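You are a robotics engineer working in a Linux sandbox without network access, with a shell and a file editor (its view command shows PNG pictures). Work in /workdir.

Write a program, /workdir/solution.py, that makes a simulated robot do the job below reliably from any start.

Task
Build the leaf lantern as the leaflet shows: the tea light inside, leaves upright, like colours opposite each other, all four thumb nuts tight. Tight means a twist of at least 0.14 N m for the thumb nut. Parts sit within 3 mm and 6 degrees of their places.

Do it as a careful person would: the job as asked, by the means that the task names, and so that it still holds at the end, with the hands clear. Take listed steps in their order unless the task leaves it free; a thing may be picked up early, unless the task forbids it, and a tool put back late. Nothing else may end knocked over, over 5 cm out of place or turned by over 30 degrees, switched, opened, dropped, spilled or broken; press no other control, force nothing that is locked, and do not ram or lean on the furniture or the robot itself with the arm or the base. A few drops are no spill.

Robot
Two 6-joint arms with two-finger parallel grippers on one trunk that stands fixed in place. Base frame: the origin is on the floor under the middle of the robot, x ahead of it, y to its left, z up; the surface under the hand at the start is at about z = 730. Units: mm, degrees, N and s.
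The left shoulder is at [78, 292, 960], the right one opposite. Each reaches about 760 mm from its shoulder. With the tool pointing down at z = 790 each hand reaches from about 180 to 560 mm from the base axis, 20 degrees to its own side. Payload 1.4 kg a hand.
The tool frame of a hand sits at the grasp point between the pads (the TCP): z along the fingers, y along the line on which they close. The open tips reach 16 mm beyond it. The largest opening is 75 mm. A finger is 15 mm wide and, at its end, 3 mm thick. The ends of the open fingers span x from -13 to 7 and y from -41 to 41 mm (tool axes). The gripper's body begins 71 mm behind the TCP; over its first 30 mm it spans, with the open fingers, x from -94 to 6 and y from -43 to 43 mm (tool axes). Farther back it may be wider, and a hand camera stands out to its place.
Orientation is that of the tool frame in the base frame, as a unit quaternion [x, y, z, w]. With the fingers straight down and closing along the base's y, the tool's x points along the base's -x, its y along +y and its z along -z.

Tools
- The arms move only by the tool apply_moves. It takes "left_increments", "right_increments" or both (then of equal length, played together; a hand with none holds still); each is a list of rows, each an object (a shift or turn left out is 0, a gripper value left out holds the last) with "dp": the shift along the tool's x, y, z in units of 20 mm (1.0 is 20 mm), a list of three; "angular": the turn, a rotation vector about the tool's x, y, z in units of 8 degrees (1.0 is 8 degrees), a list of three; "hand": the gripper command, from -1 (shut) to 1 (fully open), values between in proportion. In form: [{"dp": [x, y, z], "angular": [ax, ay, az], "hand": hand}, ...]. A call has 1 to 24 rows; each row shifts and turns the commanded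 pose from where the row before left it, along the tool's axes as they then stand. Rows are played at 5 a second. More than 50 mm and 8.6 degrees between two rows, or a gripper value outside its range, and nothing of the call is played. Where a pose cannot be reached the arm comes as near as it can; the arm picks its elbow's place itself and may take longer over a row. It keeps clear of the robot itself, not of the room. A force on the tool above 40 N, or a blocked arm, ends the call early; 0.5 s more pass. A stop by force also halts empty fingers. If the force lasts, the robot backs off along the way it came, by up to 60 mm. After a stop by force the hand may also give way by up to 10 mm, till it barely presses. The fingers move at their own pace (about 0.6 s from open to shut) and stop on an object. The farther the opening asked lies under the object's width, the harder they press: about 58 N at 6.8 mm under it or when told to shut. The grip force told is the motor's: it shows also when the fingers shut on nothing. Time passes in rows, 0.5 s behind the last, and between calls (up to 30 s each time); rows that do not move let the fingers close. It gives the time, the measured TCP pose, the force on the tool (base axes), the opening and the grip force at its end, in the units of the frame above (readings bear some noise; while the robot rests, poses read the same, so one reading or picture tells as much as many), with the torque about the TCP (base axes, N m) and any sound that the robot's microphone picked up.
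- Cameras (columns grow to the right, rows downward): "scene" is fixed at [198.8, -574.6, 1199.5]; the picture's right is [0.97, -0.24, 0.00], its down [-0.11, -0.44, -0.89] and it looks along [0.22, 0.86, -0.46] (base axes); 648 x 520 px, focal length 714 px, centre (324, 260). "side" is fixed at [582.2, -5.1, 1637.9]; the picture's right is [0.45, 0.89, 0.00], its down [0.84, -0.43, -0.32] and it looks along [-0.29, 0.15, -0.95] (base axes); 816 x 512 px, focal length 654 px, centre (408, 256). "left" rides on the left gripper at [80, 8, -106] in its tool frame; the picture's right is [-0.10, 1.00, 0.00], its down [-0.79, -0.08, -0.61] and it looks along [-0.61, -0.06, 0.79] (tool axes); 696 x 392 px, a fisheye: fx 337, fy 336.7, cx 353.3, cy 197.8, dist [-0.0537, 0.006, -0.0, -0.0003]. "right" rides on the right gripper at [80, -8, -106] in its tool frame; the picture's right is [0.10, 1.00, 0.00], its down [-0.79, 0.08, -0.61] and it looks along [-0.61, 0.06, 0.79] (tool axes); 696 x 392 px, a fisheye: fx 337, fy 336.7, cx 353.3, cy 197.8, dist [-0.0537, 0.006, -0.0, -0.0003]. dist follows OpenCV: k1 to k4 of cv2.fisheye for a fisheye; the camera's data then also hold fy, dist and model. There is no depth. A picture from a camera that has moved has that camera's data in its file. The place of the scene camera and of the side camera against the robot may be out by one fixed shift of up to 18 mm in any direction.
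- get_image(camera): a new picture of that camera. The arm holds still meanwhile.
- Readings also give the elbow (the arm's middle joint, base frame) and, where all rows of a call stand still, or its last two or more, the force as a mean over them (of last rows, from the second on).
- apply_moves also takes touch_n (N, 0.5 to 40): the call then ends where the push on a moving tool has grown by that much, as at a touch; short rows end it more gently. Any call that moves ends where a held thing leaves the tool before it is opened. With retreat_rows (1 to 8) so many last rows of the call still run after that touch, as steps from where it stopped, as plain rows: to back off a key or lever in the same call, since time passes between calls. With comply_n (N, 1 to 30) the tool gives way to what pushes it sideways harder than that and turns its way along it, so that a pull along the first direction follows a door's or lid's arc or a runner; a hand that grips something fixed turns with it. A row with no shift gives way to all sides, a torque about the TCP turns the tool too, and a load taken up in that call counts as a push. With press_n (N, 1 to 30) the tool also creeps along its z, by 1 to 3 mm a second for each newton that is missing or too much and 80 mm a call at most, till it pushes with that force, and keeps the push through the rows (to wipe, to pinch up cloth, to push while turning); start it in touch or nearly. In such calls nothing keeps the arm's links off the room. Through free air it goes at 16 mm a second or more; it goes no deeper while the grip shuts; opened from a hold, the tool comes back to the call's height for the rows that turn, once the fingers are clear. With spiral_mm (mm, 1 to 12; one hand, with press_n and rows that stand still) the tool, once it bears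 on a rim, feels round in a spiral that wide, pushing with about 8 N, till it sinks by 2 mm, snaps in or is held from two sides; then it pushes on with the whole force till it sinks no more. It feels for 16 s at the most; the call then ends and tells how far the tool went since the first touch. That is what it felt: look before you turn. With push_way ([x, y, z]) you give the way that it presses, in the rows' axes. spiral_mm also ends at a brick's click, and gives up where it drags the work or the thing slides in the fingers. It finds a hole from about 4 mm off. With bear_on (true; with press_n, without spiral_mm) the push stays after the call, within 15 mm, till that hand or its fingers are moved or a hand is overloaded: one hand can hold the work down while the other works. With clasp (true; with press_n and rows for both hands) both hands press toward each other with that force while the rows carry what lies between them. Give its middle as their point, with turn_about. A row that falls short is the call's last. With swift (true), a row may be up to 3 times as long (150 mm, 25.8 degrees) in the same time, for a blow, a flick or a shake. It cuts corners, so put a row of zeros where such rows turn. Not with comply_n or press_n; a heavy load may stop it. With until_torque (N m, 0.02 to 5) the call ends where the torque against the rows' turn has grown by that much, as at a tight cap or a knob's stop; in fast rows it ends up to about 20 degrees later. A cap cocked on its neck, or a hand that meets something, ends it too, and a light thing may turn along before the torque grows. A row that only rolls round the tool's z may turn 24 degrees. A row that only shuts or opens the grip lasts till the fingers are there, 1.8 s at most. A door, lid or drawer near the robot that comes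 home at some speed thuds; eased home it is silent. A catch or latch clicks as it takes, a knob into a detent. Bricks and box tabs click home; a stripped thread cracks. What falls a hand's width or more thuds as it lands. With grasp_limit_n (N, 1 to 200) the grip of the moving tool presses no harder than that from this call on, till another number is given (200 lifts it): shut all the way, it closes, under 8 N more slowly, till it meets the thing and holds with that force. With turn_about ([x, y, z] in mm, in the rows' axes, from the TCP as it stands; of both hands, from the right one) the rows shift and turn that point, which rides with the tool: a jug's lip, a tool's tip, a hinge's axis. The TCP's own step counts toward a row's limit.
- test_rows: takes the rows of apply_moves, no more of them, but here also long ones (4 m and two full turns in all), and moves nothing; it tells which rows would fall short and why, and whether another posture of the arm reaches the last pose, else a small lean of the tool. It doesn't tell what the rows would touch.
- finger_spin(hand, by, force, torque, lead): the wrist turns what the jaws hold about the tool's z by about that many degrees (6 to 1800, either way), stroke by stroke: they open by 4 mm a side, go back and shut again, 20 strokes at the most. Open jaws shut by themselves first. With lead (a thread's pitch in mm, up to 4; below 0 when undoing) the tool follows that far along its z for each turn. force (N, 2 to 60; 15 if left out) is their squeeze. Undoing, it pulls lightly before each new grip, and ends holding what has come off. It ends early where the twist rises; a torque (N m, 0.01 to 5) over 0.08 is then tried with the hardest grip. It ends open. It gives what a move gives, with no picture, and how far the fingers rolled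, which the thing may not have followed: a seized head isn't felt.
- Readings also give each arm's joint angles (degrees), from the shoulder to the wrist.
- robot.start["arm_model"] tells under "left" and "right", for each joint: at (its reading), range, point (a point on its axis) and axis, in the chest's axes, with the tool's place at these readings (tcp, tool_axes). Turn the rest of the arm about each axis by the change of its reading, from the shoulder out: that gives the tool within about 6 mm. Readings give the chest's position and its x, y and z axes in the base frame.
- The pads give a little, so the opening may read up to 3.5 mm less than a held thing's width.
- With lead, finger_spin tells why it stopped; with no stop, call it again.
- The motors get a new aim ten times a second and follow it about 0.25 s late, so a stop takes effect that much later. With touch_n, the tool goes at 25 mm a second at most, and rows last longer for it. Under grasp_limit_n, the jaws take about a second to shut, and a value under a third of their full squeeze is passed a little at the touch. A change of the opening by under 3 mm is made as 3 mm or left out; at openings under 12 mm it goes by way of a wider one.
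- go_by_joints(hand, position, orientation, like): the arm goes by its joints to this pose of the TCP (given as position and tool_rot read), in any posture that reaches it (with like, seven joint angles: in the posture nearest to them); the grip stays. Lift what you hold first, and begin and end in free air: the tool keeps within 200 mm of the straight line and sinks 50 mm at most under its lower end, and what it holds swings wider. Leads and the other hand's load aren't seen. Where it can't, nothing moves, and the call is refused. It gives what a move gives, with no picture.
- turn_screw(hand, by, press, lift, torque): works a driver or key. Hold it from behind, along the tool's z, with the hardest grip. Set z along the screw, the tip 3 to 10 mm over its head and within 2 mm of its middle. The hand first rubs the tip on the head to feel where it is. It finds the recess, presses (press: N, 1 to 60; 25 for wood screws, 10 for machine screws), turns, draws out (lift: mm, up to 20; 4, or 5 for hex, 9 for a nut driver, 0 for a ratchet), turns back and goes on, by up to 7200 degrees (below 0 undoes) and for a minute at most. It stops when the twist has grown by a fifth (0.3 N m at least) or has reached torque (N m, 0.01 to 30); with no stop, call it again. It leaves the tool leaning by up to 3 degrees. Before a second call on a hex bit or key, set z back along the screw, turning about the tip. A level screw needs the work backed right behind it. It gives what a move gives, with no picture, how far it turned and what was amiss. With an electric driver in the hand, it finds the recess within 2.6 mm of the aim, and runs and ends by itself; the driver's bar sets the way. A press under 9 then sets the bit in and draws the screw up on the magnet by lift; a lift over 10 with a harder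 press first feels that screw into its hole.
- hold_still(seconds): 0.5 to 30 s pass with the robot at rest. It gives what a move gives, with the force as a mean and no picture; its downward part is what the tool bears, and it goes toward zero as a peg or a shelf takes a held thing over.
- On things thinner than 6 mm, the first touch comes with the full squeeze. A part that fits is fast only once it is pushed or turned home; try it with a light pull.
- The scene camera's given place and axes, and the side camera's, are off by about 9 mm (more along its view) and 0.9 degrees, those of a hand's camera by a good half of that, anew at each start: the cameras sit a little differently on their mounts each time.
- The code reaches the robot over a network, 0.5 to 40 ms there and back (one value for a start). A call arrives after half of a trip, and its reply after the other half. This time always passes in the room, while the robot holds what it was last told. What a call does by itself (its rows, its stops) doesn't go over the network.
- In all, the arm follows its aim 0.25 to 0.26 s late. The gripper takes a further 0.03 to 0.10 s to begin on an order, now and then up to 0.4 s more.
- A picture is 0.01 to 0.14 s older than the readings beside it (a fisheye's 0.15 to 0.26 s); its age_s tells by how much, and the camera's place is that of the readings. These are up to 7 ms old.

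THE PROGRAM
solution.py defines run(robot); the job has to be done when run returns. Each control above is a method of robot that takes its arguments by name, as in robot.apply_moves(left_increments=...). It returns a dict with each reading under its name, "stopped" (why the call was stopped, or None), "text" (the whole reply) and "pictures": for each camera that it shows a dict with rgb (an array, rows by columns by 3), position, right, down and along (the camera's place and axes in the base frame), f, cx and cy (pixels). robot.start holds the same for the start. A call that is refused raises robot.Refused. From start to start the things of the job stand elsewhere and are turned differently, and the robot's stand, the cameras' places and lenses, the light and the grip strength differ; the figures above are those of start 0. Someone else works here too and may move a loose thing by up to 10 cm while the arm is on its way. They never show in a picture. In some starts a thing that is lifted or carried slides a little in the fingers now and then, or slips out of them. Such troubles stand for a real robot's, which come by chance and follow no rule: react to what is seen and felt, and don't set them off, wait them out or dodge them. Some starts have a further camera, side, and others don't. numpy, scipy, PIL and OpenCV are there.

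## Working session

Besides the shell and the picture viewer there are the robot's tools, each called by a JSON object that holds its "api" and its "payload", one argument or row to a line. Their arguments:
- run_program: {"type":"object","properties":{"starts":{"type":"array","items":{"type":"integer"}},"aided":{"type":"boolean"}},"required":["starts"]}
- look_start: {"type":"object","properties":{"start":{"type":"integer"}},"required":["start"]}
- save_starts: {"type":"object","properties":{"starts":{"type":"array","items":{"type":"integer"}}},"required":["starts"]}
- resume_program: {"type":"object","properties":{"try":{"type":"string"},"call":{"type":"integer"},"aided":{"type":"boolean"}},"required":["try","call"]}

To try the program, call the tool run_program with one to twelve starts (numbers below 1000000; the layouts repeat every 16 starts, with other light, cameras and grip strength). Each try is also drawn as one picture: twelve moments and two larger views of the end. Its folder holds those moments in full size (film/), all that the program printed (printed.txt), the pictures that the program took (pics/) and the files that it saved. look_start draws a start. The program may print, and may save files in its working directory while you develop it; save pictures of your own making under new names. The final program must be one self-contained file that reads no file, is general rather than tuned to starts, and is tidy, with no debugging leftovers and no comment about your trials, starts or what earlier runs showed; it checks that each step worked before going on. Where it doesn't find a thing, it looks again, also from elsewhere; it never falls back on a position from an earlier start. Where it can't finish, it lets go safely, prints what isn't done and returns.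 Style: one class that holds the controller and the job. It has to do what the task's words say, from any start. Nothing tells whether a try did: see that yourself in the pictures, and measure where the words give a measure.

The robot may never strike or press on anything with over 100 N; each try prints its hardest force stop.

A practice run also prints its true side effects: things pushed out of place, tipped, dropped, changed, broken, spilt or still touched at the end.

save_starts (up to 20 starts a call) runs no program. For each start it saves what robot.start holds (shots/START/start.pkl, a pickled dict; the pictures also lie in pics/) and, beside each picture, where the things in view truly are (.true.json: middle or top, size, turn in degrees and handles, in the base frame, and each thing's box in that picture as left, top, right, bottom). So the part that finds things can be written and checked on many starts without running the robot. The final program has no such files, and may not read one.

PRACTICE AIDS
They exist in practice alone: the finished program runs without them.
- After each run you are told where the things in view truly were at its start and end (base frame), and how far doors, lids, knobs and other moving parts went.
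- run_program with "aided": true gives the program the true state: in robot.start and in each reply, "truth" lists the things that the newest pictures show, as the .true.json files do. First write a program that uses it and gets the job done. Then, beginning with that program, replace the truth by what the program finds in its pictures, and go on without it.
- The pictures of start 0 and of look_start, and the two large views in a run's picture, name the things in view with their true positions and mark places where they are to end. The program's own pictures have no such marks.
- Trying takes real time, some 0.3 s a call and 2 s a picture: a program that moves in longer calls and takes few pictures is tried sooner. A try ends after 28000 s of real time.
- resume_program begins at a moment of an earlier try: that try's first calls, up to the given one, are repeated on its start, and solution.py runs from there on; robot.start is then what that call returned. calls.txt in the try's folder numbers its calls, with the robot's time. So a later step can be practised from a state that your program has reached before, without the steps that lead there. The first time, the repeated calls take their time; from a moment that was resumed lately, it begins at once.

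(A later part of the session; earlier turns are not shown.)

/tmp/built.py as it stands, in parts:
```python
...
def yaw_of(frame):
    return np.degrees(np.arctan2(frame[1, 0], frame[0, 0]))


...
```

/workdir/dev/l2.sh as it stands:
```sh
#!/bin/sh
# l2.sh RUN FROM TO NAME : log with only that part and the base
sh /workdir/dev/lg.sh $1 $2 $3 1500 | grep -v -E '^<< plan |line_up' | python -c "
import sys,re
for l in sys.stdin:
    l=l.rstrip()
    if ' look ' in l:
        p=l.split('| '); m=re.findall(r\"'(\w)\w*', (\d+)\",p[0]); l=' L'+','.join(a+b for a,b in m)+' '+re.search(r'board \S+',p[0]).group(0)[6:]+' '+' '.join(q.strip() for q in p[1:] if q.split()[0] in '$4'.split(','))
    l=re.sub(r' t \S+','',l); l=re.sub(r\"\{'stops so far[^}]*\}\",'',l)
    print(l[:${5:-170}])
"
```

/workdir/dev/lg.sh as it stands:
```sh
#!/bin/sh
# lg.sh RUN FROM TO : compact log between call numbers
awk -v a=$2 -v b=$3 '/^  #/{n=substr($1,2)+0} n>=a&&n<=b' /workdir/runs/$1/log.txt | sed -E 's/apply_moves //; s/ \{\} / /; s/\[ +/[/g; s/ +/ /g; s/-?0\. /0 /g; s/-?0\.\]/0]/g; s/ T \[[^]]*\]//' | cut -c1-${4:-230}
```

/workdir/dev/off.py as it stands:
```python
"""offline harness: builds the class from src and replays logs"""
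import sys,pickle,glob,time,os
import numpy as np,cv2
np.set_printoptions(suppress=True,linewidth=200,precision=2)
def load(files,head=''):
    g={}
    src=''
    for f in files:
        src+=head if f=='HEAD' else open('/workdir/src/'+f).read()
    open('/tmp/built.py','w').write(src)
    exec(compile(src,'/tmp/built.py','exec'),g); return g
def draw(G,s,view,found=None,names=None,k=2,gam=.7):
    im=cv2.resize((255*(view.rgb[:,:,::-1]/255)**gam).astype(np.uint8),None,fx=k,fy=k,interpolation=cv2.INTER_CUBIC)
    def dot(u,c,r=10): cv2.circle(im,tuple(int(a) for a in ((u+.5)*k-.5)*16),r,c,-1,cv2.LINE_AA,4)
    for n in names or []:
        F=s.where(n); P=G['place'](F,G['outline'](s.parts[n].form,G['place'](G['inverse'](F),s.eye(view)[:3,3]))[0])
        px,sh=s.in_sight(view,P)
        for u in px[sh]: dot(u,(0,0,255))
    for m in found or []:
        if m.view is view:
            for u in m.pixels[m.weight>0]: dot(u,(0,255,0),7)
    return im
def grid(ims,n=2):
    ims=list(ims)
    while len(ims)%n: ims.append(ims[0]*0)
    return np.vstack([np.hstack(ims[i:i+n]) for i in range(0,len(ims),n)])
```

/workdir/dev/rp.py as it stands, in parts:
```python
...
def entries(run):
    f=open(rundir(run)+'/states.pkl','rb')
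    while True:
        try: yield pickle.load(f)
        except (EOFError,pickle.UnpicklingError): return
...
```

{"api": "run_program", "payload": {
  "starts": [300,301,302,303,305,307,309,310,312,313,314,315]
}}

```text
start 300: the program ran to its end; ended at 1927 s after 1651 calls; force stops 0; side effects: none; picture: runs/036_start300/film.png
truly, at the start (base frame, mm): battery tea light middle [315.0, -1.0, 752.0], turned -65.0 degrees; grooved post middle [450.0, 287.0, 789.0], turned -90.0 degrees; lantern pane middle [494.0, -263.0, 788.0], turned -90.0 degrees; grooved post middle [450.0, 232.0, 789.0], turned -90.0 degrees; lantern pane middle [584.0, -263.0, 788.0], turned -90.0 degrees; grooved post middle [450.0, 177.0, 789.0], turned -90.0 degrees; lantern pane middle [629.0, -263.0, 788.0], turned -90.0 degrees; grooved post middle [450.0, 122.0, 789.0], turned -90.0 degrees; lantern pane middle [539.0, -263.0, 788.0], turned -90.0 degrees; lantern roof middle [633.0, 274.0, 749.0], turned 92.0 degrees; lantern dome middle [370.0, -250.0, 757.0], turned 64.0 degrees; thumb nut middle [397.0, -30.0, 746.0], turned -91.0 degrees; thumb nut middle [437.0, 9.0, 746.0], turned -136.0 degrees; thumb nut middle [455.0, 52.0, 747.0], turned -15.0 degrees; thumb nut middle [470.0, -133.0, 746.0], turned 7.0 degrees; leaf pane middle [496.0, 458.0, 739.0], turned 0.0 degrees
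truly, at the end (base frame, mm): battery tea light middle [556.0, -28.0, 768.0], turned -84.0 degrees; grooved post middle [605.0, -78.0, 801.0], turned -179.0 degrees; lantern pane middle [606.0, -28.0, 800.0], turned -90.0 degrees; grooved post middle [606.0, 22.0, 801.0], turned -91.0 degrees; lantern pane middle [556.0, -78.0, 800.0], turned 0.0 degrees; grooved post middle [505.0, -77.0, 801.0], turned 180.0 degrees; lantern pane middle [506.0, -27.0, 800.0], turned 89.0 degrees; grooved post middle [506.0, 23.0, 801.0], turned 180.0 degrees; lantern pane middle [557.0, 23.0, 800.0], turned 179.0 degrees; lantern roof middle [556.0, -28.0, 862.0], turned 0.0 degrees; lantern dome middle [557.0, -28.0, 882.0], turned 79.0 degrees; thumb nut middle [605.0, -78.0, 863.0], turned 115.0 degrees; thumb nut middle [606.0, 22.0, 863.0], turned -64.0 degrees; thumb nut middle [506.0, 22.0, 863.0], turned -12.0 degrees; thumb nut middle [505.0, -78.0, 863.0], turned 159.0 degrees; leaf pane middle [496.0, 458.0, 739.0], turned 0.0 degrees
survey 32; light 80; clear 166; bring 242; light 242; post3 287; post2 327; post1 372; post0 422; pane0 489; pane1 531; pane2 575; pane3 626; roof 676; faste 776; faste 894; faste 1045; faste 1180; faste 1262; faste 1321; faste 1428; faste 1508; faste 1527; faste 1544; faste 1563; faste 1584; bring 1614; dome 1648; The lantern is built.
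stand 1651; 4055 s real, 196 cpu

start 301: the program ran to its end; ended at 1781 s after 1471 calls; force stops 0; side effects: none; picture: runs/036_start301/film.png
truly, at the start (base frame, mm): battery tea light middle [287.0, -47.0, 755.0], turned 139.0 degrees; grooved post middle [350.0, 287.0, 789.0], turned -90.0 degrees; lantern pane middle [394.0, -263.0, 788.0], turned -90.0 degrees; grooved post middle [350.0, 232.0, 789.0], turned -90.0 degrees; lantern pane middle [484.0, -263.0, 788.0], turned -90.0 degrees; grooved post middle [350.0, 177.0, 789.0], turned -90.0 degrees; lantern pane middle [529.0, -263.0, 788.0], turned -90.0 degrees; grooved post middle [350.0, 122.0, 789.0], turned -90.0 degrees; lantern pane middle [439.0, -263.0, 788.0], turned -90.0 degrees; lantern roof middle [513.0, 149.0, 749.0], turned 3.0 degrees; lantern dome middle [343.0, -361.0, 757.0], turned 95.0 degrees; thumb nut middle [295.0, 52.0, 746.0], turned -90.0 degrees; thumb nut middle [343.0, -91.0, 746.0], turned 26.0 degrees; thumb nut middle [347.0, -137.0, 746.0], turned 20.0 degrees; thumb nut middle [340.0, -15.0, 746.0], turned 96.0 degrees; lantern work board middle [400.0, -28.0, 745.0], turned -90.0 degrees
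truly, at the end (base frame, mm): battery tea light middle [459.0, -27.0, 768.0], turned 116.0 degrees; grooved post middle [507.0, 22.0, 801.0], turned -91.0 degrees; lantern pane middle [407.0, -28.0, 800.0], turned -90.0 degrees; grooved post middle [407.0, -78.0, 801.0], turned -179.0 degrees; lantern pane middle [458.0, 23.0, 800.0], turned 180.0 degrees; grooved post middle [408.0, 22.0, 801.0], turned -91.0 degrees; lantern pane middle [507.0, -27.0, 800.0], turned -90.0 degrees; grooved post middle [506.0, -78.0, 801.0], turned 179.0 degrees; lantern pane middle [457.0, -77.0, 800.0], turned -180.0 degrees; lantern roof middle [458.0, -29.0, 862.0], turned 0.0 degrees; lantern dome middle [458.0, -28.0, 882.0], turned 141.0 degrees; thumb nut middle [407.0, 22.0, 863.0], turned -114.0 degrees; thumb nut middle [507.0, 22.0, 863.0], turned 138.0 degrees; thumb nut middle [507.0, -78.0, 863.0], turned -118.0 degrees; thumb nut middle [407.0, -78.0, 863.0], turned -136.0 degrees; leaf pane middle [396.0, 458.0, 739.0], turned 0.0 degrees
survey 32; light 57; clear 57; bring 57; light 57; post0 101; post3 151; post2 193; post1 236; pane3 280; pane2 325; pane1 377; pane0 420; roof 449; faste 577; faste 680; faste 858; faste 989; faste 1089; faste 1149; faste 1256; faste 1334; faste 1352; faste 1374; faste 1393; faste 1411; bring 1436; dome 1468; The lantern is built.
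stand 1471; 3788 s real, 173 cpu

start 302: the program ran to its end; ended at 1191 s after 856 calls; force stops 0; side effects: none; picture: runs/036_start302/film.png
truly, at the start (base frame, mm): battery tea light middle [232.0, 106.0, 755.0], turned 138.0 degrees; grooved post middle [300.0, 337.0, 789.0], turned -90.0 degrees; lantern pane middle [343.0, -213.0, 788.0], turned -90.0 degrees; grooved post middle [300.0, 282.0, 789.0], turned -90.0 degrees; lantern pane middle [433.0, -213.0, 788.0], turned -90.0 degrees; grooved post middle [300.0, 227.0, 789.0], turned -90.0 degrees; lantern pane middle [478.0, -213.0, 788.0], turned -90.0 degrees; grooved post middle [300.0, 172.0, 789.0], turned -90.0 degrees; lantern pane middle [388.0, -213.0, 788.0], turned -90.0 degrees; lantern roof middle [422.0, 292.0, 749.0], turned -51.0 degrees; lantern dome middle [222.0, -264.0, 757.0], turned -161.0 degrees; thumb nut middle [298.0, 113.0, 746.0], turned -153.0 degrees; thumb nut middle [301.0, 30.0, 746.0], turned 122.0 degrees; thumb nut middle [245.0, -8.0, 746.0], turned -90.0 degrees; thumb nut middle [295.0, -86.0, 746.0], turned -167.0 degrees; lantern work board middle [350.0, 22.0, 745.0], turned -90.0 degrees
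truly, at the end (base frame, mm): battery tea light middle [385.0, -45.0, 768.0], turned -173.0 degrees; grooved post middle [344.0, -103.0, 801.0], turned -169.0 degrees; grooved post middle [424.0, 14.0, 801.0], turned -170.0 degrees; lantern pane middle [393.0, -93.0, 800.0], turned -169.0 degrees; grooved post middle [326.0, -5.0, 801.0], turned -171.0 degrees; lantern pane middle [335.0, -54.0, 800.0], turned -80.0 degrees; grooved post middle [442.0, -85.0, 801.0], turned -172.0 degrees; lantern pane middle [375.0, 4.0, 800.0], turned -169.0 degrees; lantern roof middle [384.0, -44.0, 862.0], turned -80.0 degrees; lantern dome middle [222.0, -264.0, 757.0], turned -161.0 degrees; thumb nut middle [325.0, -5.0, 864.0], turned 80.0 degrees; thumb nut middle [301.0, 30.0, 746.0], turned 122.0 degrees; thumb nut middle [259.0, -7.0, 749.0], turned -91.0 degrees; thumb nut middle [442.0, -85.0, 864.0], turned -24.0 degrees; leaf pane middle [346.0, 508.0, 739.0], turned 0.0 degrees; leaf pane middle [344.0, 592.0, 739.0], turned -94.0 degrees
survey 32; light 71; clear 93; bring 116; light 116; post0 161; post2 207; post3 250; post1 293; pane0 346; pane1 401; pane2 441; pane3 509; roof 541; faste 654; faste 758; [!770 the thumb nut slipped out of the fingers] [!783 the thumb nut lies where no hand can take it] [!795 the thumb nut lies where no hand can take it] [!807 the thumb nut lies where no hand can take it] [!819 the thumb nut lies where no hand can take it] [!831 the thumb nut lies where no hand can take it] [!843 the thumb nut lies where no hand can take it] [!855 the thumb nut lies where no hand can take it] The lantern is not finished: the thumb nuts and all after that are not done, because the thumb nut lies where no hand can take it.
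stand 856; 1956 s real, 228 cpu

start 303: the program ran to its end; ended at 1831 s after 1532 calls; force stops 0; side effects: none; picture: runs/036_start303/film.png
truly, at the start (base frame, mm): battery tea light middle [335.0, -114.0, 755.0], turned 34.0 degrees; grooved post middle [450.0, 287.0, 789.0], turned -90.0 degrees; lantern pane middle [493.0, -263.0, 788.0], turned -90.0 degrees; grooved post middle [450.0, 232.0, 789.0], turned -90.0 degrees; lantern pane middle [583.0, -263.0, 788.0], turned -90.0 degrees; grooved post middle [450.0, 177.0, 789.0], turned -90.0 degrees; lantern pane middle [628.0, -263.0, 788.0], turned -90.0 degrees; grooved post middle [450.0, 122.0, 789.0], turned -90.0 degrees; lantern pane middle [538.0, -263.0, 788.0], turned -90.0 degrees; lantern roof middle [553.0, 216.0, 749.0], turned -4.0 degrees; lantern dome middle [340.0, -202.0, 757.0], turned 87.0 degrees; thumb nut middle [447.0, 53.0, 746.0], turned 48.0 degrees; thumb nut middle [504.0, 79.0, 746.0], turned -101.0 degrees; thumb nut middle [401.0, -27.0, 746.0], turned 117.0 degrees; thumb nut middle [456.0, -47.0, 747.0], turned -17.0 degrees; leaf pane middle [496.0, 458.0, 739.0], turned 0.0 degrees
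truly, at the end (base frame, mm): battery tea light middle [555.0, -28.0, 768.0], turned 32.0 degrees; grooved post middle [605.0, -77.0, 801.0], turned 179.0 degrees; lantern pane middle [556.0, 23.0, 800.0], turned 180.0 degrees; grooved post middle [606.0, 22.0, 801.0], turned 178.0 degrees; lantern pane middle [505.0, -27.0, 800.0], turned -90.0 degrees; grooved post middle [505.0, -77.0, 801.0], turned 180.0 degrees; lantern pane middle [555.0, -77.0, 800.0], turned 180.0 degrees; grooved post middle [506.0, 22.0, 801.0], turned -179.0 degrees; lantern pane middle [605.0, -28.0, 800.0], turned -90.0 degrees; lantern roof middle [556.0, -28.0, 862.0], turned -90.0 degrees; lantern dome middle [556.0, -27.0, 882.0], turned 101.0 degrees; thumb nut middle [506.0, 23.0, 863.0], turned 30.0 degrees; thumb nut middle [606.0, 22.0, 863.0], turned -39.0 degrees; thumb nut middle [505.0, -77.0, 863.0], turned 28.0 degrees; thumb nut middle [605.0, -78.0, 863.0], turned 137.0 degrees; leaf pane middle [496.0, 458.0, 739.0], turned 0.0 degrees
survey 32; light 60; clear 123; bring 193; light 193; post3 240; post2 292; post1 339; post0 388; pane1 434; pane0 477; pane3 531; pane2 583; roof 617; faste 743; faste 850; faste 975; faste 1088; faste 1177; faste 1233; faste 1328; faste 1402; faste 1421; faste 1439; faste 1456; faste 1473; bring 1503; dome 1530; The lantern is built.
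stand 1532; 3921 s real, 192 cpu

start 305: the program ran to its end; ended at 1822 s after 1462 calls; force stops 0; side effects: none; picture: runs/036_start305/film.png
truly, at the start (base frame, mm): battery tea light middle [380.0, -340.0, 755.0], turned -19.0 degrees; grooved post middle [400.0, 287.0, 789.0], turned -90.0 degrees; lantern pane middle [443.0, -263.0, 788.0], turned -90.0 degrees; grooved post middle [400.0, 232.0, 789.0], turned -90.0 degrees; lantern pane middle [533.0, -263.0, 788.0], turned -90.0 degrees; grooved post middle [400.0, 177.0, 789.0], turned -90.0 degrees; lantern pane middle [578.0, -263.0, 788.0], turned -90.0 degrees; grooved post middle [400.0, 122.0, 789.0], turned -90.0 degrees; lantern pane middle [488.0, -263.0, 788.0], turned -90.0 degrees; lantern roof middle [512.0, 176.0, 749.0], turned -14.0 degrees; lantern dome middle [302.0, -321.0, 757.0], turned 83.0 degrees; thumb nut middle [341.0, 77.0, 746.0], turned -170.0 degrees; thumb nut middle [342.0, -53.0, 746.0], turned -168.0 degrees; thumb nut middle [403.0, 2.0, 746.0], turned -112.0 degrees; thumb nut middle [393.0, -56.0, 746.0], turned 22.0 degrees; lantern work board middle [450.0, -28.0, 745.0], turned -90.0 degrees
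truly, at the end (base frame, mm): battery tea light middle [505.0, -28.0, 768.0], turned 48.0 degrees; grooved post middle [555.0, 22.0, 801.0], turned -91.0 degrees; lantern pane middle [554.0, -29.0, 800.0], turned -91.0 degrees; grooved post middle [453.0, -76.0, 801.0], turned -179.0 degrees; lantern pane middle [503.0, -78.0, 800.0], turned 179.0 degrees; grooved post middle [455.0, 23.0, 801.0], turned 179.0 degrees; lantern pane middle [454.0, -26.0, 800.0], turned -91.0 degrees; grooved post middle [554.0, -78.0, 801.0], turned -180.0 degrees; lantern pane middle [505.0, 22.0, 800.0], turned 179.0 degrees; lantern roof middle [505.0, -28.0, 862.0], turned -1.0 degrees; lantern dome middle [505.0, -28.0, 882.0], turned 115.0 degrees; thumb nut middle [555.0, 22.0, 863.0], turned -30.0 degrees; thumb nut middle [454.0, -77.0, 863.0], turned 110.0 degrees; thumb nut middle [455.0, 23.0, 863.0], turned -171.0 degrees; thumb nut middle [554.0, -78.0, 863.0], turned -150.0 degrees; leaf pane middle [446.0, 458.0, 739.0], turned 0.0 degrees
survey 32; light 69; clear 130; bring 162; light 162; post0 207; post3 263; post2 307; post1 354; pane0 402; pane1 457; pane2 499; pane3 545; roof 573; faste 675; faste 783; faste 893; faste 999; faste 1085; faste 1134; faste 1233; faste 1304; faste 1322; faste 1339; faste 1357; faste 1377; bring 1412; [!1414 the dome is not where it was] dome 1459; The lantern is built.
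stand 1462; 3848 s real, 191 cpu

start 307: the program ran to its end; ended at 1359 s after 961 calls; force stops 0; side effects: none; picture: runs/036_start307/film.png
truly, at the start (base frame, mm): battery tea light middle [228.0, -44.0, 755.0], turned 154.0 degrees; grooved post middle [350.0, 337.0, 789.0], turned -90.0 degrees; lantern pane middle [393.0, -213.0, 788.0], turned -90.0 degrees; grooved post middle [350.0, 282.0, 789.0], turned -90.0 degrees; lantern pane middle [483.0, -213.0, 788.0], turned -90.0 degrees; grooved post middle [350.0, 227.0, 789.0], turned -90.0 degrees; lantern pane middle [528.0, -213.0, 788.0], turned -90.0 degrees; grooved post middle [350.0, 172.0, 789.0], turned -90.0 degrees; lantern pane middle [438.0, -213.0, 788.0], turned -90.0 degrees; lantern roof middle [534.0, 322.0, 749.0], turned -94.0 degrees; lantern dome middle [332.0, -302.0, 757.0], turned 10.0 degrees; thumb nut middle [329.0, 131.0, 746.0], turned 95.0 degrees; thumb nut middle [347.0, -85.0, 746.0], turned -145.0 degrees; thumb nut middle [295.0, -8.0, 746.0], turned -90.0 degrees; thumb nut middle [295.0, -63.0, 746.0], turned -90.0 degrees; lantern work board middle [400.0, 22.0, 745.0], turned -90.0 degrees
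truly, at the end (base frame, mm): battery tea light middle [380.0, -48.0, 768.0], turned 78.0 degrees; grooved post middle [411.0, -111.0, 801.0], turned 162.0 degrees; lantern pane middle [426.0, -63.0, 800.0], turned -108.0 degrees; grooved post middle [442.0, -16.0, 801.0], turned -110.0 degrees; lantern pane middle [364.0, -96.0, 800.0], turned 162.0 degrees; grooved post middle [316.0, -80.0, 801.0], turned 163.0 degrees; lantern pane middle [332.0, -32.0, 800.0], turned -108.0 degrees; grooved post middle [347.0, 15.0, 801.0], turned 161.0 degrees; lantern pane middle [395.0, -1.0, 800.0], turned 162.0 degrees; lantern roof middle [379.0, -48.0, 862.0], turned 162.0 degrees; lantern dome middle [332.0, -302.0, 757.0], turned 10.0 degrees; thumb nut middle [347.0, 15.0, 864.0], turned -37.0 degrees; thumb nut middle [411.0, -111.0, 864.0], turned 84.0 degrees; thumb nut middle [442.0, -16.0, 864.0], turned 81.0 degrees; thumb nut middle [294.0, -62.0, 746.0], turned -86.0 degrees; leaf pane middle [396.0, 508.0, 739.0], turned 0.0 degrees
survey 32; light 71; clear 90; bring 128; light 128; post3 179; post2 226; post1 271; post0 320; pane0 360; pane1 404; pane2 445; pane3 489; roof 520; faste 619; faste 736; faste 883; [!883 the thumb nut lies where no hand can take it] [!893 the thumb nut lies where no hand can take it] [!904 the thumb nut lies where no hand can take it] [!915 the thumb nut lies where no hand can take it] [!926 the thumb nut lies where no hand can take it] [!937 the thumb nut lies where no hand can take it] [!948 the thumb nut lies where no hand can take it] [!959 the thumb nut lies where no hand can take it] The lantern is not finished: the thumb nuts and all after that are not done, because the thumb nut lies where no hand can take it.
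stand 961; 2294 s real, 302 cpu

start 309: the program ran to its end; ended at 1806 s after 1498 calls; force stops 0; side effects: none; picture: runs/036_start309/film.png
truly, at the start (base frame, mm): battery tea light middle [331.0, -211.0, 755.0], turned -70.0 degrees; grooved post middle [450.0, 337.0, 789.0], turned -90.0 degrees; lantern pane middle [494.0, -213.0, 788.0], turned -90.0 degrees; grooved post middle [450.0, 282.0, 789.0], turned -90.0 degrees; lantern pane middle [584.0, -213.0, 788.0], turned -90.0 degrees; grooved post middle [450.0, 227.0, 789.0], turned -90.0 degrees; lantern pane middle [629.0, -213.0, 788.0], turned -90.0 degrees; grooved post middle [450.0, 172.0, 789.0], turned -90.0 degrees; lantern pane middle [539.0, -213.0, 788.0], turned -90.0 degrees; lantern roof middle [607.0, 341.0, 749.0], turned 136.0 degrees; lantern dome middle [332.0, -73.0, 757.0], turned 172.0 degrees; thumb nut middle [469.0, 130.0, 746.0], turned -121.0 degrees; thumb nut middle [470.0, -74.0, 747.0], turned -29.0 degrees; thumb nut middle [396.0, 47.0, 746.0], turned 113.0 degrees; thumb nut middle [441.0, 76.0, 746.0], turned -83.0 degrees; leaf pane middle [496.0, 508.0, 739.0], turned 0.0 degrees
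truly, at the end (base frame, mm): battery tea light middle [556.0, 23.0, 768.0], turned -56.0 degrees; grooved post middle [606.0, 72.0, 801.0], turned -90.0 degrees; lantern pane middle [605.0, 23.0, 800.0], turned -90.0 degrees; grooved post middle [606.0, -27.0, 801.0], turned -180.0 degrees; lantern pane middle [555.0, -28.0, 800.0], turned 180.0 degrees; grooved post middle [505.0, -27.0, 801.0], turned 180.0 degrees; lantern pane middle [506.0, 22.0, 800.0], turned -90.0 degrees; grooved post middle [506.0, 72.0, 801.0], turned -89.0 degrees; lantern pane middle [556.0, 72.0, 800.0], turned 180.0 degrees; lantern roof middle [556.0, 22.0, 862.0], turned 90.0 degrees; lantern dome middle [557.0, 23.0, 882.0], turned 148.0 degrees; thumb nut middle [606.0, 72.0, 863.0], turned -25.0 degrees; thumb nut middle [506.0, -27.0, 863.0], turned -174.0 degrees; thumb nut middle [506.0, 73.0, 863.0], turned 57.0 degrees; thumb nut middle [606.0, -28.0, 863.0], turned 162.0 degrees; leaf pane middle [496.0, 508.0, 739.0], turned 0.0 degrees
survey 32; light 32; clear 113; bring 147; light 178; post2 220; post3 271; post1 316; post0 361; pane0 405; pane1 446; pane2 492; pane3 542; roof 583; faste 695; faste 798; faste 922; faste 1037; faste 1119; faste 1170; faste 1274; faste 1353; faste 1374; faste 1395; faste 1412; faste 1428; bring 1458; dome 1495; The lantern is built.
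stand 1498; 3829 s real, 177 cpu

start 310: the program ran to its end; ended at 1816 s after 1523 calls; force stops 0; side effects: none; picture: runs/036_start310/film.png
truly, at the start (base frame, mm): battery tea light middle [191.0, 38.0, 755.0], turned -123.0 degrees; grooved post middle [300.0, 287.0, 789.0], turned -90.0 degrees; lantern pane middle [344.0, -263.0, 788.0], turned -90.0 degrees; grooved post middle [300.0, 232.0, 789.0], turned -90.0 degrees; lantern pane middle [434.0, -263.0, 788.0], turned -90.0 degrees; grooved post middle [300.0, 177.0, 789.0], turned -90.0 degrees; lantern pane middle [479.0, -263.0, 788.0], turned -90.0 degrees; grooved post middle [300.0, 122.0, 789.0], turned -90.0 degrees; lantern pane middle [389.0, -263.0, 788.0], turned -90.0 degrees; lantern roof middle [417.0, 218.0, 749.0], turned 92.0 degrees; lantern dome middle [249.0, -386.0, 757.0], turned -15.0 degrees; thumb nut middle [299.0, 58.0, 746.0], turned -121.0 degrees; thumb nut middle [284.0, -33.0, 746.0], turned 175.0 degrees; thumb nut middle [302.0, -87.0, 746.0], turned 162.0 degrees; thumb nut middle [245.0, -35.0, 746.0], turned -118.0 degrees; lantern work board middle [350.0, -28.0, 745.0], turned -90.0 degrees
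truly, at the end (base frame, mm): battery tea light middle [406.0, -26.0, 768.0], turned -168.0 degrees; grooved post middle [357.0, 23.0, 801.0], turned -91.0 degrees; lantern pane middle [456.0, -27.0, 800.0], turned -90.0 degrees; grooved post middle [357.0, -76.0, 801.0], turned -90.0 degrees; lantern pane middle [407.0, -76.0, 800.0], turned 180.0 degrees; grooved post middle [457.0, 23.0, 801.0], turned 0.0 degrees; lantern pane middle [357.0, -26.0, 800.0], turned -90.0 degrees; grooved post middle [456.0, -77.0, 801.0], turned 180.0 degrees; lantern pane middle [407.0, 23.0, 800.0], turned -180.0 degrees; lantern roof middle [407.0, -27.0, 862.0], turned 90.0 degrees; lantern dome middle [407.0, -27.0, 882.0], turned 90.0 degrees; thumb nut middle [357.0, 23.0, 863.0], turned -72.0 degrees; thumb nut middle [457.0, 23.0, 863.0], turned -117.0 degrees; thumb nut middle [357.0, -77.0, 863.0], turned -99.0 degrees; thumb nut middle [457.0, -77.0, 863.0], turned 13.0 degrees; leaf pane middle [346.0, 458.0, 739.0], turned 0.0 degrees
survey 32; light 32; clear 64; bring 64; light 104; post0 160; post1 201; post2 256; post3 307; pane0 349; pane1 416; pane2 460; pane3 503; [!506 the roof is not where it was] roof 550; faste 686; faste 799; faste 926; faste 1048; faste 1139; faste 1203; faste 1304; faste 1389; faste 1406; faste 1429; faste 1446; faste 1466; bring 1491; dome 1521; The lantern is built.
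stand 1523; 3757 s real, 187 cpu

start 312: the program ran to its end; ended at 1782 s after 1502 calls; force stops 0; side effects: none; picture: runs/036_start312/film.png
truly, at the start (base frame, mm): battery tea light middle [438.0, -95.0, 755.0], turned -173.0 degrees; grooved post middle [400.0, 337.0, 789.0], turned -90.0 degrees; lantern pane middle [443.0, -213.0, 788.0], turned -90.0 degrees; grooved post middle [400.0, 282.0, 789.0], turned -90.0 degrees; lantern pane middle [533.0, -213.0, 788.0], turned -90.0 degrees; grooved post middle [400.0, 227.0, 789.0], turned -90.0 degrees; lantern pane middle [578.0, -213.0, 788.0], turned -90.0 degrees; grooved post middle [400.0, 172.0, 789.0], turned -90.0 degrees; lantern pane middle [488.0, -213.0, 788.0], turned -90.0 degrees; lantern roof middle [555.0, 251.0, 749.0], turned -112.0 degrees; lantern dome middle [399.0, -246.0, 757.0], turned 93.0 degrees; thumb nut middle [411.0, 33.0, 747.0], turned 124.0 degrees; thumb nut middle [388.0, 115.0, 746.0], turned 154.0 degrees; thumb nut middle [375.0, -39.0, 746.0], turned 6.0 degrees; thumb nut middle [345.0, 111.0, 746.0], turned -52.0 degrees; lantern work board middle [450.0, 22.0, 745.0], turned -90.0 degrees
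truly, at the end (base frame, mm): battery tea light middle [505.0, 22.0, 768.0], turned -156.0 degrees; grooved post middle [555.0, 71.0, 801.0], turned -89.0 degrees; lantern pane middle [555.0, 21.0, 800.0], turned -90.0 degrees; grooved post middle [555.0, -28.0, 801.0], turned 180.0 degrees; lantern pane middle [505.0, -29.0, 800.0], turned -180.0 degrees; grooved post middle [455.0, -29.0, 801.0], turned -180.0 degrees; lantern pane middle [455.0, 21.0, 800.0], turned -90.0 degrees; grooved post middle [455.0, 71.0, 801.0], turned 180.0 degrees; lantern pane middle [506.0, 71.0, 800.0], turned 179.0 degrees; lantern roof middle [506.0, 21.0, 862.0], turned 180.0 degrees; lantern dome middle [505.0, 21.0, 882.0], turned 123.0 degrees; thumb nut middle [555.0, 71.0, 863.0], turned -79.0 degrees; thumb nut middle [455.0, 71.0, 863.0], turned 81.0 degrees; thumb nut middle [555.0, -29.0, 863.0], turned -87.0 degrees; thumb nut middle [455.0, -29.0, 863.0], turned 116.0 degrees; leaf pane middle [446.0, 508.0, 739.0], turned 0.0 degrees
survey 32; light 63; clear 107; bring 137; light 137; post2 190; post3 245; post1 298; post0 339; pane0 397; pane1 450; pane2 490; pane3 537; roof 569; faste 676; faste 783; faste 900; faste 1023; faste 1111; faste 1171; faste 1276; faste 1358; faste 1377; faste 1395; faste 1413; faste 1432; bring 1463; dome 1498; The lantern is built.
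stand 1502; 3907 s real, 187 cpu

start 313: the program ran to its end; ended at 1837 s after 1441 calls; force stops 0; side effects: none; picture: runs/036_start313/film.png
truly, at the start (base frame, mm): battery tea light middle [456.0, -70.0, 755.0], turned 114.0 degrees; grooved post middle [350.0, 387.0, 789.0], turned -90.0 degrees; lantern pane middle [393.0, -163.0, 788.0], turned -90.0 degrees; grooved post middle [350.0, 332.0, 789.0], turned -90.0 degrees; lantern pane middle [483.0, -163.0, 788.0], turned -90.0 degrees; grooved post middle [350.0, 277.0, 789.0], turned -90.0 degrees; lantern pane middle [528.0, -163.0, 788.0], turned -90.0 degrees; grooved post middle [350.0, 222.0, 789.0], turned -90.0 degrees; lantern pane middle [438.0, -163.0, 788.0], turned -90.0 degrees; lantern roof middle [498.0, 319.0, 749.0], turned 77.0 degrees; lantern dome middle [293.0, -167.0, 757.0], turned -25.0 degrees; thumb nut middle [324.0, 186.0, 746.0], turned -169.0 degrees; thumb nut middle [336.0, -13.0, 746.0], turned 148.0 degrees; thumb nut middle [374.0, 178.0, 746.0], turned 153.0 degrees; thumb nut middle [343.0, 76.0, 746.0], turned 82.0 degrees; lantern work board middle [400.0, 72.0, 745.0], turned -90.0 degrees
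truly, at the end (base frame, mm): battery tea light middle [456.0, 71.0, 768.0], turned 176.0 degrees; grooved post middle [406.0, 121.0, 801.0], turned 179.0 degrees; lantern pane middle [505.0, 71.0, 800.0], turned -91.0 degrees; grooved post middle [405.0, 22.0, 801.0], turned -179.0 degrees; lantern pane middle [455.0, 21.0, 800.0], turned 180.0 degrees; grooved post middle [506.0, 121.0, 801.0], turned -91.0 degrees; lantern pane middle [405.0, 71.0, 800.0], turned -91.0 degrees; grooved post middle [505.0, 22.0, 801.0], turned 180.0 degrees; lantern pane middle [457.0, 121.0, 800.0], turned 180.0 degrees; lantern roof middle [456.0, 71.0, 862.0], turned 0.0 degrees; lantern dome middle [456.0, 71.0, 882.0], turned -5.0 degrees; thumb nut middle [506.0, 121.0, 863.0], turned -153.0 degrees; thumb nut middle [405.0, 22.0, 863.0], turned 122.0 degrees; thumb nut middle [406.0, 122.0, 863.0], turned 94.0 degrees; thumb nut middle [505.0, 21.0, 863.0], turned -123.0 degrees; leaf pane middle [396.0, 558.0, 739.0], turned 0.0 degrees
survey 32; light 63; clear 63; bring 90; light 90; post0 135; post1 192; post2 237; post3 279; pane0 328; pane1 367; pane2 409; pane3 449; roof 476; faste 588; faste 685; faste 806; faste 939; faste 1024; faste 1074; faste 1178; faste 1262; faste 1280; faste 1298; faste 1317; faste 1336; bring 1365; [!1375 the dome slipped out of the fingers] [!1397 the dome slipped out of the fingers] dome 1437; The lantern is built.
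stand 1441; 3830 s real, 187 cpu

start 314: the program ran to its end; ended at 1896 s after 1540 calls; force stops 0; side effects: none; picture: runs/036_start314/film.png
truly, at the start (base frame, mm): battery tea light middle [263.0, 159.0, 752.0], turned 131.0 degrees; grooved post middle [400.0, 437.0, 789.0], turned -90.0 degrees; lantern pane middle [443.0, -113.0, 788.0], turned -90.0 degrees; grooved post middle [400.0, 382.0, 789.0], turned -90.0 degrees; lantern pane middle [533.0, -113.0, 788.0], turned -90.0 degrees; grooved post middle [400.0, 327.0, 789.0], turned -90.0 degrees; lantern pane middle [578.0, -113.0, 788.0], turned -90.0 degrees; grooved post middle [400.0, 272.0, 789.0], turned -90.0 degrees; lantern pane middle [488.0, -113.0, 788.0], turned -90.0 degrees; lantern roof middle [553.0, 369.0, 749.0], turned -105.0 degrees; lantern dome middle [530.0, -219.0, 757.0], turned -69.0 degrees; thumb nut middle [411.0, 109.0, 747.0], turned -42.0 degrees; thumb nut middle [361.0, 175.0, 746.0], turned -80.0 degrees; thumb nut middle [345.0, 92.0, 746.0], turned -90.0 degrees; thumb nut middle [406.0, 38.0, 747.0], turned -46.0 degrees; lantern work board middle [450.0, 122.0, 745.0], turned -90.0 degrees
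truly, at the end (base frame, mm): battery tea light middle [505.0, 122.0, 768.0], turned 153.0 degrees; grooved post middle [454.0, 172.0, 801.0], turned -89.0 degrees; lantern pane middle [555.0, 121.0, 800.0], turned -90.0 degrees; grooved post middle [454.0, 72.0, 801.0], turned -179.0 degrees; lantern pane middle [505.0, 72.0, 800.0], turned -180.0 degrees; grooved post middle [554.0, 72.0, 801.0], turned -91.0 degrees; lantern pane middle [454.0, 122.0, 800.0], turned -90.0 degrees; grooved post middle [554.0, 172.0, 801.0], turned -91.0 degrees; lantern pane middle [505.0, 172.0, 800.0], turned 180.0 degrees; lantern roof middle [505.0, 121.0, 862.0], turned -180.0 degrees; lantern dome middle [505.0, 123.0, 882.0], turned -23.0 degrees; thumb nut middle [554.0, 72.0, 863.0], turned 103.0 degrees; thumb nut middle [554.0, 172.0, 863.0], turned 11.0 degrees; thumb nut middle [454.0, 172.0, 863.0], turned -146.0 degrees; thumb nut middle [454.0, 72.0, 863.0], turned 42.0 degrees; leaf pane middle [446.0, 608.0, 739.0], turned 0.0 degrees
survey 32; light 67; clear 126; bring 158; light 158; post1 199; post0 239; post2 279; post3 333; pane0 379; pane1 426; pane2 473; pane3 525; [!529 the roof is not where it was] roof 573; faste 680; faste 787; faste 899; faste 1006; faste 1079; faste 1143; [!1154 the right hand is held up by something] [!1167 the right hand is held up by something] faste 1317; faste 1397; faste 1414; faste 1431; faste 1448; faste 1470; bring 1500; dome 1537; The lantern is built.
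stand 1540; 4008 s real, 209 cpu

start 315: the program ran to its end; ended at 1991 s after 1643 calls; force stops 0; side effects: none; picture: runs/036_start315/film.png
truly, at the start (base frame, mm): battery tea light middle [338.0, -103.0, 755.0], turned -75.0 degrees; grooved post middle [450.0, 237.0, 789.0], turned -90.0 degrees; lantern pane middle [493.0, -313.0, 788.0], turned -90.0 degrees; grooved post middle [450.0, 182.0, 789.0], turned -90.0 degrees; lantern pane middle [583.0, -313.0, 788.0], turned -90.0 degrees; grooved post middle [450.0, 127.0, 789.0], turned -90.0 degrees; lantern pane middle [628.0, -313.0, 788.0], turned -90.0 degrees; grooved post middle [450.0, 72.0, 789.0], turned -90.0 degrees; lantern pane middle [538.0, -313.0, 788.0], turned -90.0 degrees; lantern roof middle [589.0, 133.0, 749.0], turned 79.0 degrees; lantern dome middle [368.0, -420.0, 757.0], turned 42.0 degrees; thumb nut middle [535.0, 22.0, 747.0], turned 38.0 degrees; thumb nut middle [446.0, -28.0, 746.0], turned 57.0 degrees; thumb nut middle [491.0, -189.0, 746.0], turned 121.0 degrees; thumb nut middle [437.0, -128.0, 746.0], turned -28.0 degrees; leaf pane middle [496.0, 408.0, 739.0], turned 0.0 degrees
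truly, at the end (base frame, mm): battery tea light middle [555.0, -78.0, 768.0], turned -83.0 degrees; grooved post middle [604.0, -27.0, 801.0], turned -91.0 degrees; lantern pane middle [554.0, -27.0, 800.0], turned -179.0 degrees; grooved post middle [504.0, -127.0, 801.0], turned -89.0 degrees; lantern pane middle [504.0, -78.0, 800.0], turned 90.0 degrees; grooved post middle [504.0, -28.0, 801.0], turned -90.0 degrees; lantern pane middle [555.0, -127.0, 800.0], turned 0.0 degrees; grooved post middle [604.0, -127.0, 801.0], turned -90.0 degrees; lantern pane middle [604.0, -77.0, 800.0], turned -90.0 degrees; lantern roof middle [555.0, -78.0, 862.0], turned 90.0 degrees; lantern dome middle [555.0, -77.0, 882.0], turned 89.0 degrees; thumb nut middle [504.0, -28.0, 863.0], turned -4.0 degrees; thumb nut middle [504.0, -128.0, 863.0], turned -106.0 degrees; thumb nut middle [604.0, -127.0, 863.0], turned -22.0 degrees; thumb nut middle [604.0, -27.0, 863.0], turned 81.0 degrees; leaf pane middle [496.0, 408.0, 739.0], turned 0.0 degrees
survey 32; light 63; clear 129; bring 175; light 175; post0 234; post3 291; post2 335; post1 392; pane1 451; pane0 509; pane3 553; pane2 604; roof 633; faste 746; faste 862; faste 1025; [!1039 the thumb nut slipped out of the fingers] faste 1149; faste 1233; faste 1290; faste 1394; faste 1474; faste 1491; faste 1509; faste 1533; faste 1554; [!1571 the lantern slipped out of the fingers] bring 1598; dome 1640; The lantern is built.
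stand 1643; 4035 s real, 196 cpu
```

```bash
cd /workdir/dev && cat > q4.py <<'E'
from rp import *
for R in sorted(glob.glob('/workdir/runs/'+sys.argv[1]+'*')):
    run=os.path.basename(R); out=[]; on=False
    for d in entries(run):
        if d['tag']=='mark':
            P=d['state']['parts']
            if 'roof' in P and P['roof']['parent']=='base' and P['base']['parent'] is None:
                b=P['base']['local']
                if not on: b0=b; out.append('site %.0f,%.0f,%.0f:'%(*b[:2,3],yaw_of(b)))
                else: out.append('%.0f,%.0f,%.0f'%(*(b-b0)[:2,3],yaw_of(b)-yaw_of(b0)))
                on=True
    print(run[-3:],*out[:10])
E
python q4.py 036
```

```text
300 site -93,-17,2: 0,-1,0 -1,-2,0 -2,-2,-1 -2,-3,-1 -1,-4,-1 0,-4,-1 2,-3,-1 3,-4,-3 3,-5,-3
301 site 55,1,-0: 2,-2,-1 1,-1,-2 0,8,-1 0,8,-1 4,6,-1 6,9,-2 9,10,-3 9,10,-4 9,10,-4
302 site 35,-65,11: -0,-2,-1 -1,-2,-0 -1,-2,-0
303 site -87,12,14: -0,-2,-1 -2,-0,-2 -2,2,-3 -3,-1,-5 -7,-8,-10 -5,-6,-10 -1,-4,-12 -5,-3,-16 -5,-5,-16
305 site -70,-7,-5: 4,-3,0 -1,-2,-0 1,0,-0 -1,-2,-1 -2,-5,-5 1,-3,-8 5,-1,-10 3,-3,-20 2,-4,-20
307 site -8,-65,-0: 1,-2,-1 -15,-7,-14 -13,-5,-18 -13,-6,-18
309 site -88,-59,-0: -1,-3,2 -4,-2,1 -3,-1,1 -3,-2,1 -1,-4,-0 0,-2,-1 3,1,-3 5,-2,-6 5,-3,-7
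310 site 56,1,-0: 8,-3,-4 7,-2,-4 12,12,-5 15,14,-1 18,10,-2 19,16,-5 22,17,-6 24,16,-7 24,16,-7
312 site -67,-69,-3: 3,-1,0 1,0,-2 1,2,-3 -10,-7,-4 -18,-18,-12 -16,-17,-13 -12,-14,-21 -12,-14,-25 -13,-14,-25
313 site 28,-107,5: -0,-5,-0 -2,-6,-2 -1,-5,-1 -3,-7,-4 -4,-14,-9 -3,-14,-9 -0,-12,-10 -4,-12,-15 -5,-13,-15
314 site -58,-106,-1: 3,-4,-6 -4,-1,-16 -4,3,-17 -0,-13,-27 -1,-18,-38 0,-14,-40 2,-17,-41 3,-14,-42 2,-13,-43
315 site -92,38,-9: 2,-4,0 -2,-3,-2 -1,-4,-3 -0,-4,-3 2,-7,-4 3,-6,-5 7,-3,-7 9,-4,-9 9,-7,-11
```

View /workdir/runs/036_start307/film.png

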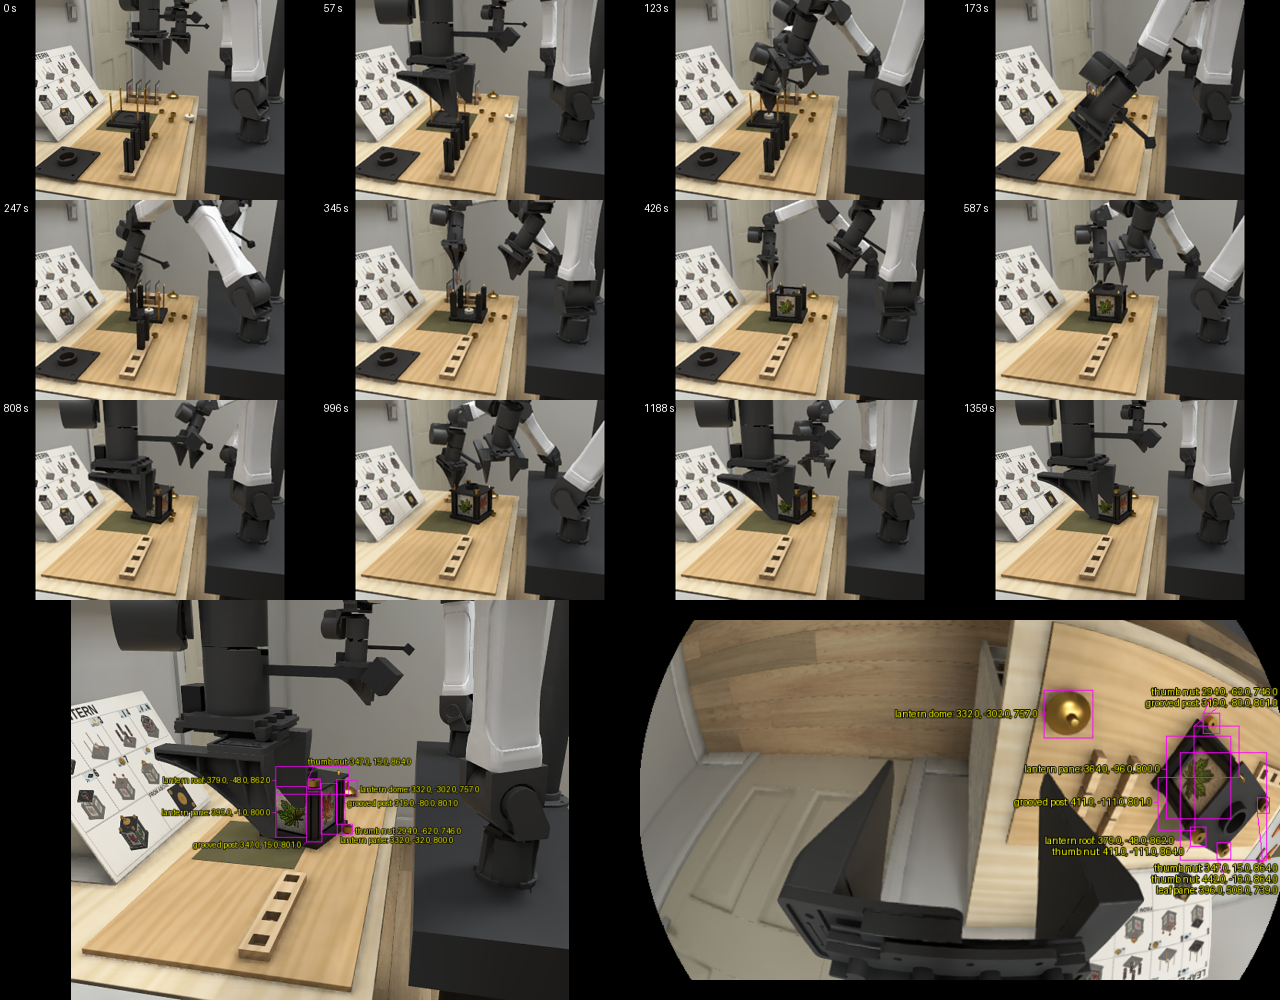

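```bash
cd /workdir && sh dev/l2.sh 036_start314 1144 1170 base,roof 160 | grep -v follow_b | head -50; echo; sh dev/l2.sh 036_start315 1562 1575 base 150 | grep -v follow_b| head -24;  echo; sh dev/l2.sh 036_start313 1370 1376 dome 150| grep -v follow_b | head; sh dev/l2.sh 036_start313 1392 1398 dome 150| grep -v follow_b | head
```

```text
 #1144 left 17 w 33.7 F [1.5, 0.4, -0.5]
>> travel right <[13.29 -119.15 165.6 ] z[-0.27 0.42 -0.87] yaw -56> 34
 #1145 right 13 w 34.1 F [-3.4, -1.5, -1.3]
>> travel left <[-116.73 -100.79 155.99] z[0.64 -0.12 -0.76] yaw 169> 0 clearance=4
 #1146 left 20 w 1.0 F [-0.7, 0.6, 0.0]
>> travel right <[13.29 -119.15 165.6 ] z[-0.27 0.42 -0.87] yaw -56> 34 clearance=4
>> pin_down left <[-116.73 -100.79 135.99] z[0.64 -0.12 -0.76] yaw 169>
 Ll1147 1.00 roof 0.90/101 [0.16 0.15 -0.09 0.22 -0.04 -0.18] base 0.97/32 [0.35 -0.06 0.18 0.12 0.14 0.06]
 #1148 left 2 w 1.0 F [-1.0, 1.9, -0.2]
 #1149 left 4 w 0.0 F [-2.1, 2.2, 7.9]
 #1150 left 2 w 0.0 F [-4.0, 2.7, 11.0]
 Lr1151 0.99 base 1.00/8 [-0.76 -0.13 0.16 -0.13 0.02 0.02] roof 0.79/110 [-0.21 0.24 -0.1 -0.3 0.09 0.2 ]
 #1152 right 4 w 34.1 F [1.9, 0.3, 12.4]
 Lr1153 0.98 base 1.00/7 [-0.18 0.36 -0.35 -0.17 0.24 -0.03] roof 0.79/82 [0.09 -0.04 -0.23 -0.01 0.05 0.06]
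 #1154 right 2 w 33.8 F [0.3, -3.3, 19.2]
>> bar right <[13.99 -118.9 140.06] z[-0.28 0.42 -0.86] yaw -56> is held up by something
!! TROUBLE 1154 the right hand is held up by something
>> recover
>> back_off left
 #1155 left 3 w 0.0 F [0.2, -0.3, -1.0]
>> back_off right
 #1156 right 3 w 34.1 F [-1.4, -0.5, -0.8]
>> install [nut0 nut1 nut2 nut3] seat<[50 50 122.6] z[0 0 1.] yaw 0>
<< offset nut0 [-100.13 -100.01 -5.34] 0.0s
<< offset nut1 [-0.01 0.49 -5.52] 0.0s
>> run_down nut1
>> tighten nut1
<< plan_strokes nut1 {cost=36.48 name=nut1 hand=right grip=<[-2.39 0 21.6 ] z[0.34 0 -0.94] yaw 180> first=165 last=75 pin=<[-102.99 -85.53 136.63] z[0.63 -0.11
>> travel left <[-160.53 303.2 231.46] z[0.04 0.02 -1. ] yaw 180> clearance=-inf
 #1157 left 22 w 0.0 F [-3.1, -1.7, -1.6]
>> travel right <[13.36 -117.99 165.07] z[-0.19 0.29 -0.94] yaw -56> 34
 #1158 right 5 w 34.1 F [-5.5, -4.2, -1.7]
>> travel left <[-102.99 -85.53 156.63] z[0.63 -0.11 -0.77] yaw 169> 0 clearance=4
 #1159 left 19 w 0.0 F [-0.6, 2.0, 0.1]
>> travel right <[13.36 -117.99 165.07] z[-0.19 0.29 -0.94] yaw -56> 34 clearance=4
>> pin_down left <[-102.99 -85.53 136.63] z[0.63 -0.11 -0.77] yaw 169>
 Ll1160 0.99 roof 0.90/117 [0.23 -0.58 0.33 0.35 -0.09 -0.12] base 1.00/30 [0.96 -0.07 0.18 0.2 -0.21 0.23]
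 #1161 left 2 w 0.0 F [-0.6, 1.4, -0.2]
 #1162 left 4 w 0.0 F [-2.5, 1.6, 7.5]
 #1163 left 2 w 0.0 F [-4.4, 2.0, 12.6]
 Lr1164 0.97 base 0.94/17 [-0.62 -0.49 0.41 -0.05 0.05 0.05] roof 0.90/98 [-0.33 0.76 -0.09 -0.23 0.03 0.06]
 #1165 right 4 w 34.1 F [3.3, 2.1, 11.6]
 Lr1166 1.00 base 0.96/26 [-0.15 0.44 -0.24 -0.21 0.27 -0.03] roof 0.90/86 [0.02 -0.12 -0.19 -0.1 0.1 0.07]
 #1167 right 2 w 33.9 F [-3.1, -2.4, 17.5]
>> bar right <[13.73 -117.96 140.25] z[-0.19 0.29 -0.94] yaw -56> is held up by something
!! TROUBLE 1167 the right hand is held up by something
>> recover
>> back_off left
 #1168 left 3 w 0.0 F [-0.1, 0.2, -1.4]
>> back_off right

 #1562 right 2 w 70.6 F [0.5, 0.9, -1.1]
 #1563 right 1 {'grasp_limit_n': 200} w 50.9 F [-2.3, -0.9, -0.6]
 Lr1564 0.98 base 0.87/7 [-0.68 0.01 -0.1 -0.17 -0.17 -0.17]
 #1565 right 3 w 50.9 F [0.4, -1.1, -5.9]
 Lr1566 0.98 base 0.87/7 [0.02 0.63 0.01 0.07 -0.13 -0.02]
 #1567 right 6 w 50.9 F [-2.2, -0.3, -5.4]
 Lr1568 0.96 base 1.00/6 [0.03 -0.05 0.01 -0.01 -0.01 0 ]
 #1569 right 7 w 50.9 F [-2.0, -1.3, -6.7]
 Lr1570 0.95 base 1.00/6 [0.01 0.02 0.02 0.02 -0.02 0 ]
 #1571 right 6 w 0.0 F [-1.7, 0.2, 0.5] stopped in row 6 (right hand): the held thing left the tool; the commanded pose is now the measured one
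>> lose base slipped out of the fingers
!! TROUBLE 1571 the lantern slipped out of the fingers
>> recover
>> back_off left
 #1572 right 1 w 66.6 F [1.7, 0.2, 0.1]
>> back_off right
 #1573 right 2 w 66.6 F [0.3, 0.0, -1.0]
>> carry_lantern <[55. 0 1.] z[0 0 1.] yaw 0>
>> pick right base <[-3.03 -1.75 136.81] z[0.43 0.25 -0.87] yaw -150>
>> travel right <[33.72 14.37 172.31] z[0.45 0.21 -0.87] yaw -155> 70
 #1574 right 5 w 70.6 F [1.4, 0.9, 0.6]
 Lr1575 0.86 
<< regain base True 1.5s
 Lr1575 1.00 

 #1371 right 3 w 27.7 F [1.6, -0.1, -0.7]
 Lr1372 0.86 dome 0.98/63 [-0.1 0.69 0 0 0 0 ]
 #1373 right 1 {'grasp_limit_n': 200} w 12.2 F [-1.1, 0.1, 0.4]
 Lr1374 0.84 dome 0.98/49 [0.21 0.05 0 0 0 0 ]
 #1375 right 5 w 0.0 F [0.4, -0.8, -0.6] stopped in row 5 (right hand): the held thing left the tool; the commanded pose is now the measured one
>> lose dome slipped out of the fingers
!! TROUBLE 1375 the dome slipped out of the fingers
>> recover
>> back_off left
 #1376 right 1 w 24.1 F [0.3, -0.7, -0.1]
 #1393 right 1 {'grasp_limit_n': 200} w 12.2 F [-0.7, -1.6, -0.2]
 Lr1394 0.97 dome 0.96/47 [-0.39 0.68 0 0 0 0 ]
 #1395 right 5 w 12.2 F [0.4, 0.0, -1.5]
 Lr1396 0.99 dome 0.96/47 [-0.21 -0.39 0.28 -0.17 -0.02 0.04]
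>> insert right dome seat<[0 0 122.8] z[0 0 1.] yaw 0>
>> travel right <[52.67 -1.7 187.67] z[0.36 0.35 -0.86] yaw -136>
 #1397 right 15 w 0.0 F [1.7, -0.8, -0.6] stopped in row 5 (right hand): the held thing left the tool; the commanded pose is now the measured one
>> lose dome slipped out of the fingers
!! TROUBLE 1397 the dome slipped out of the fingers
>> recover
```

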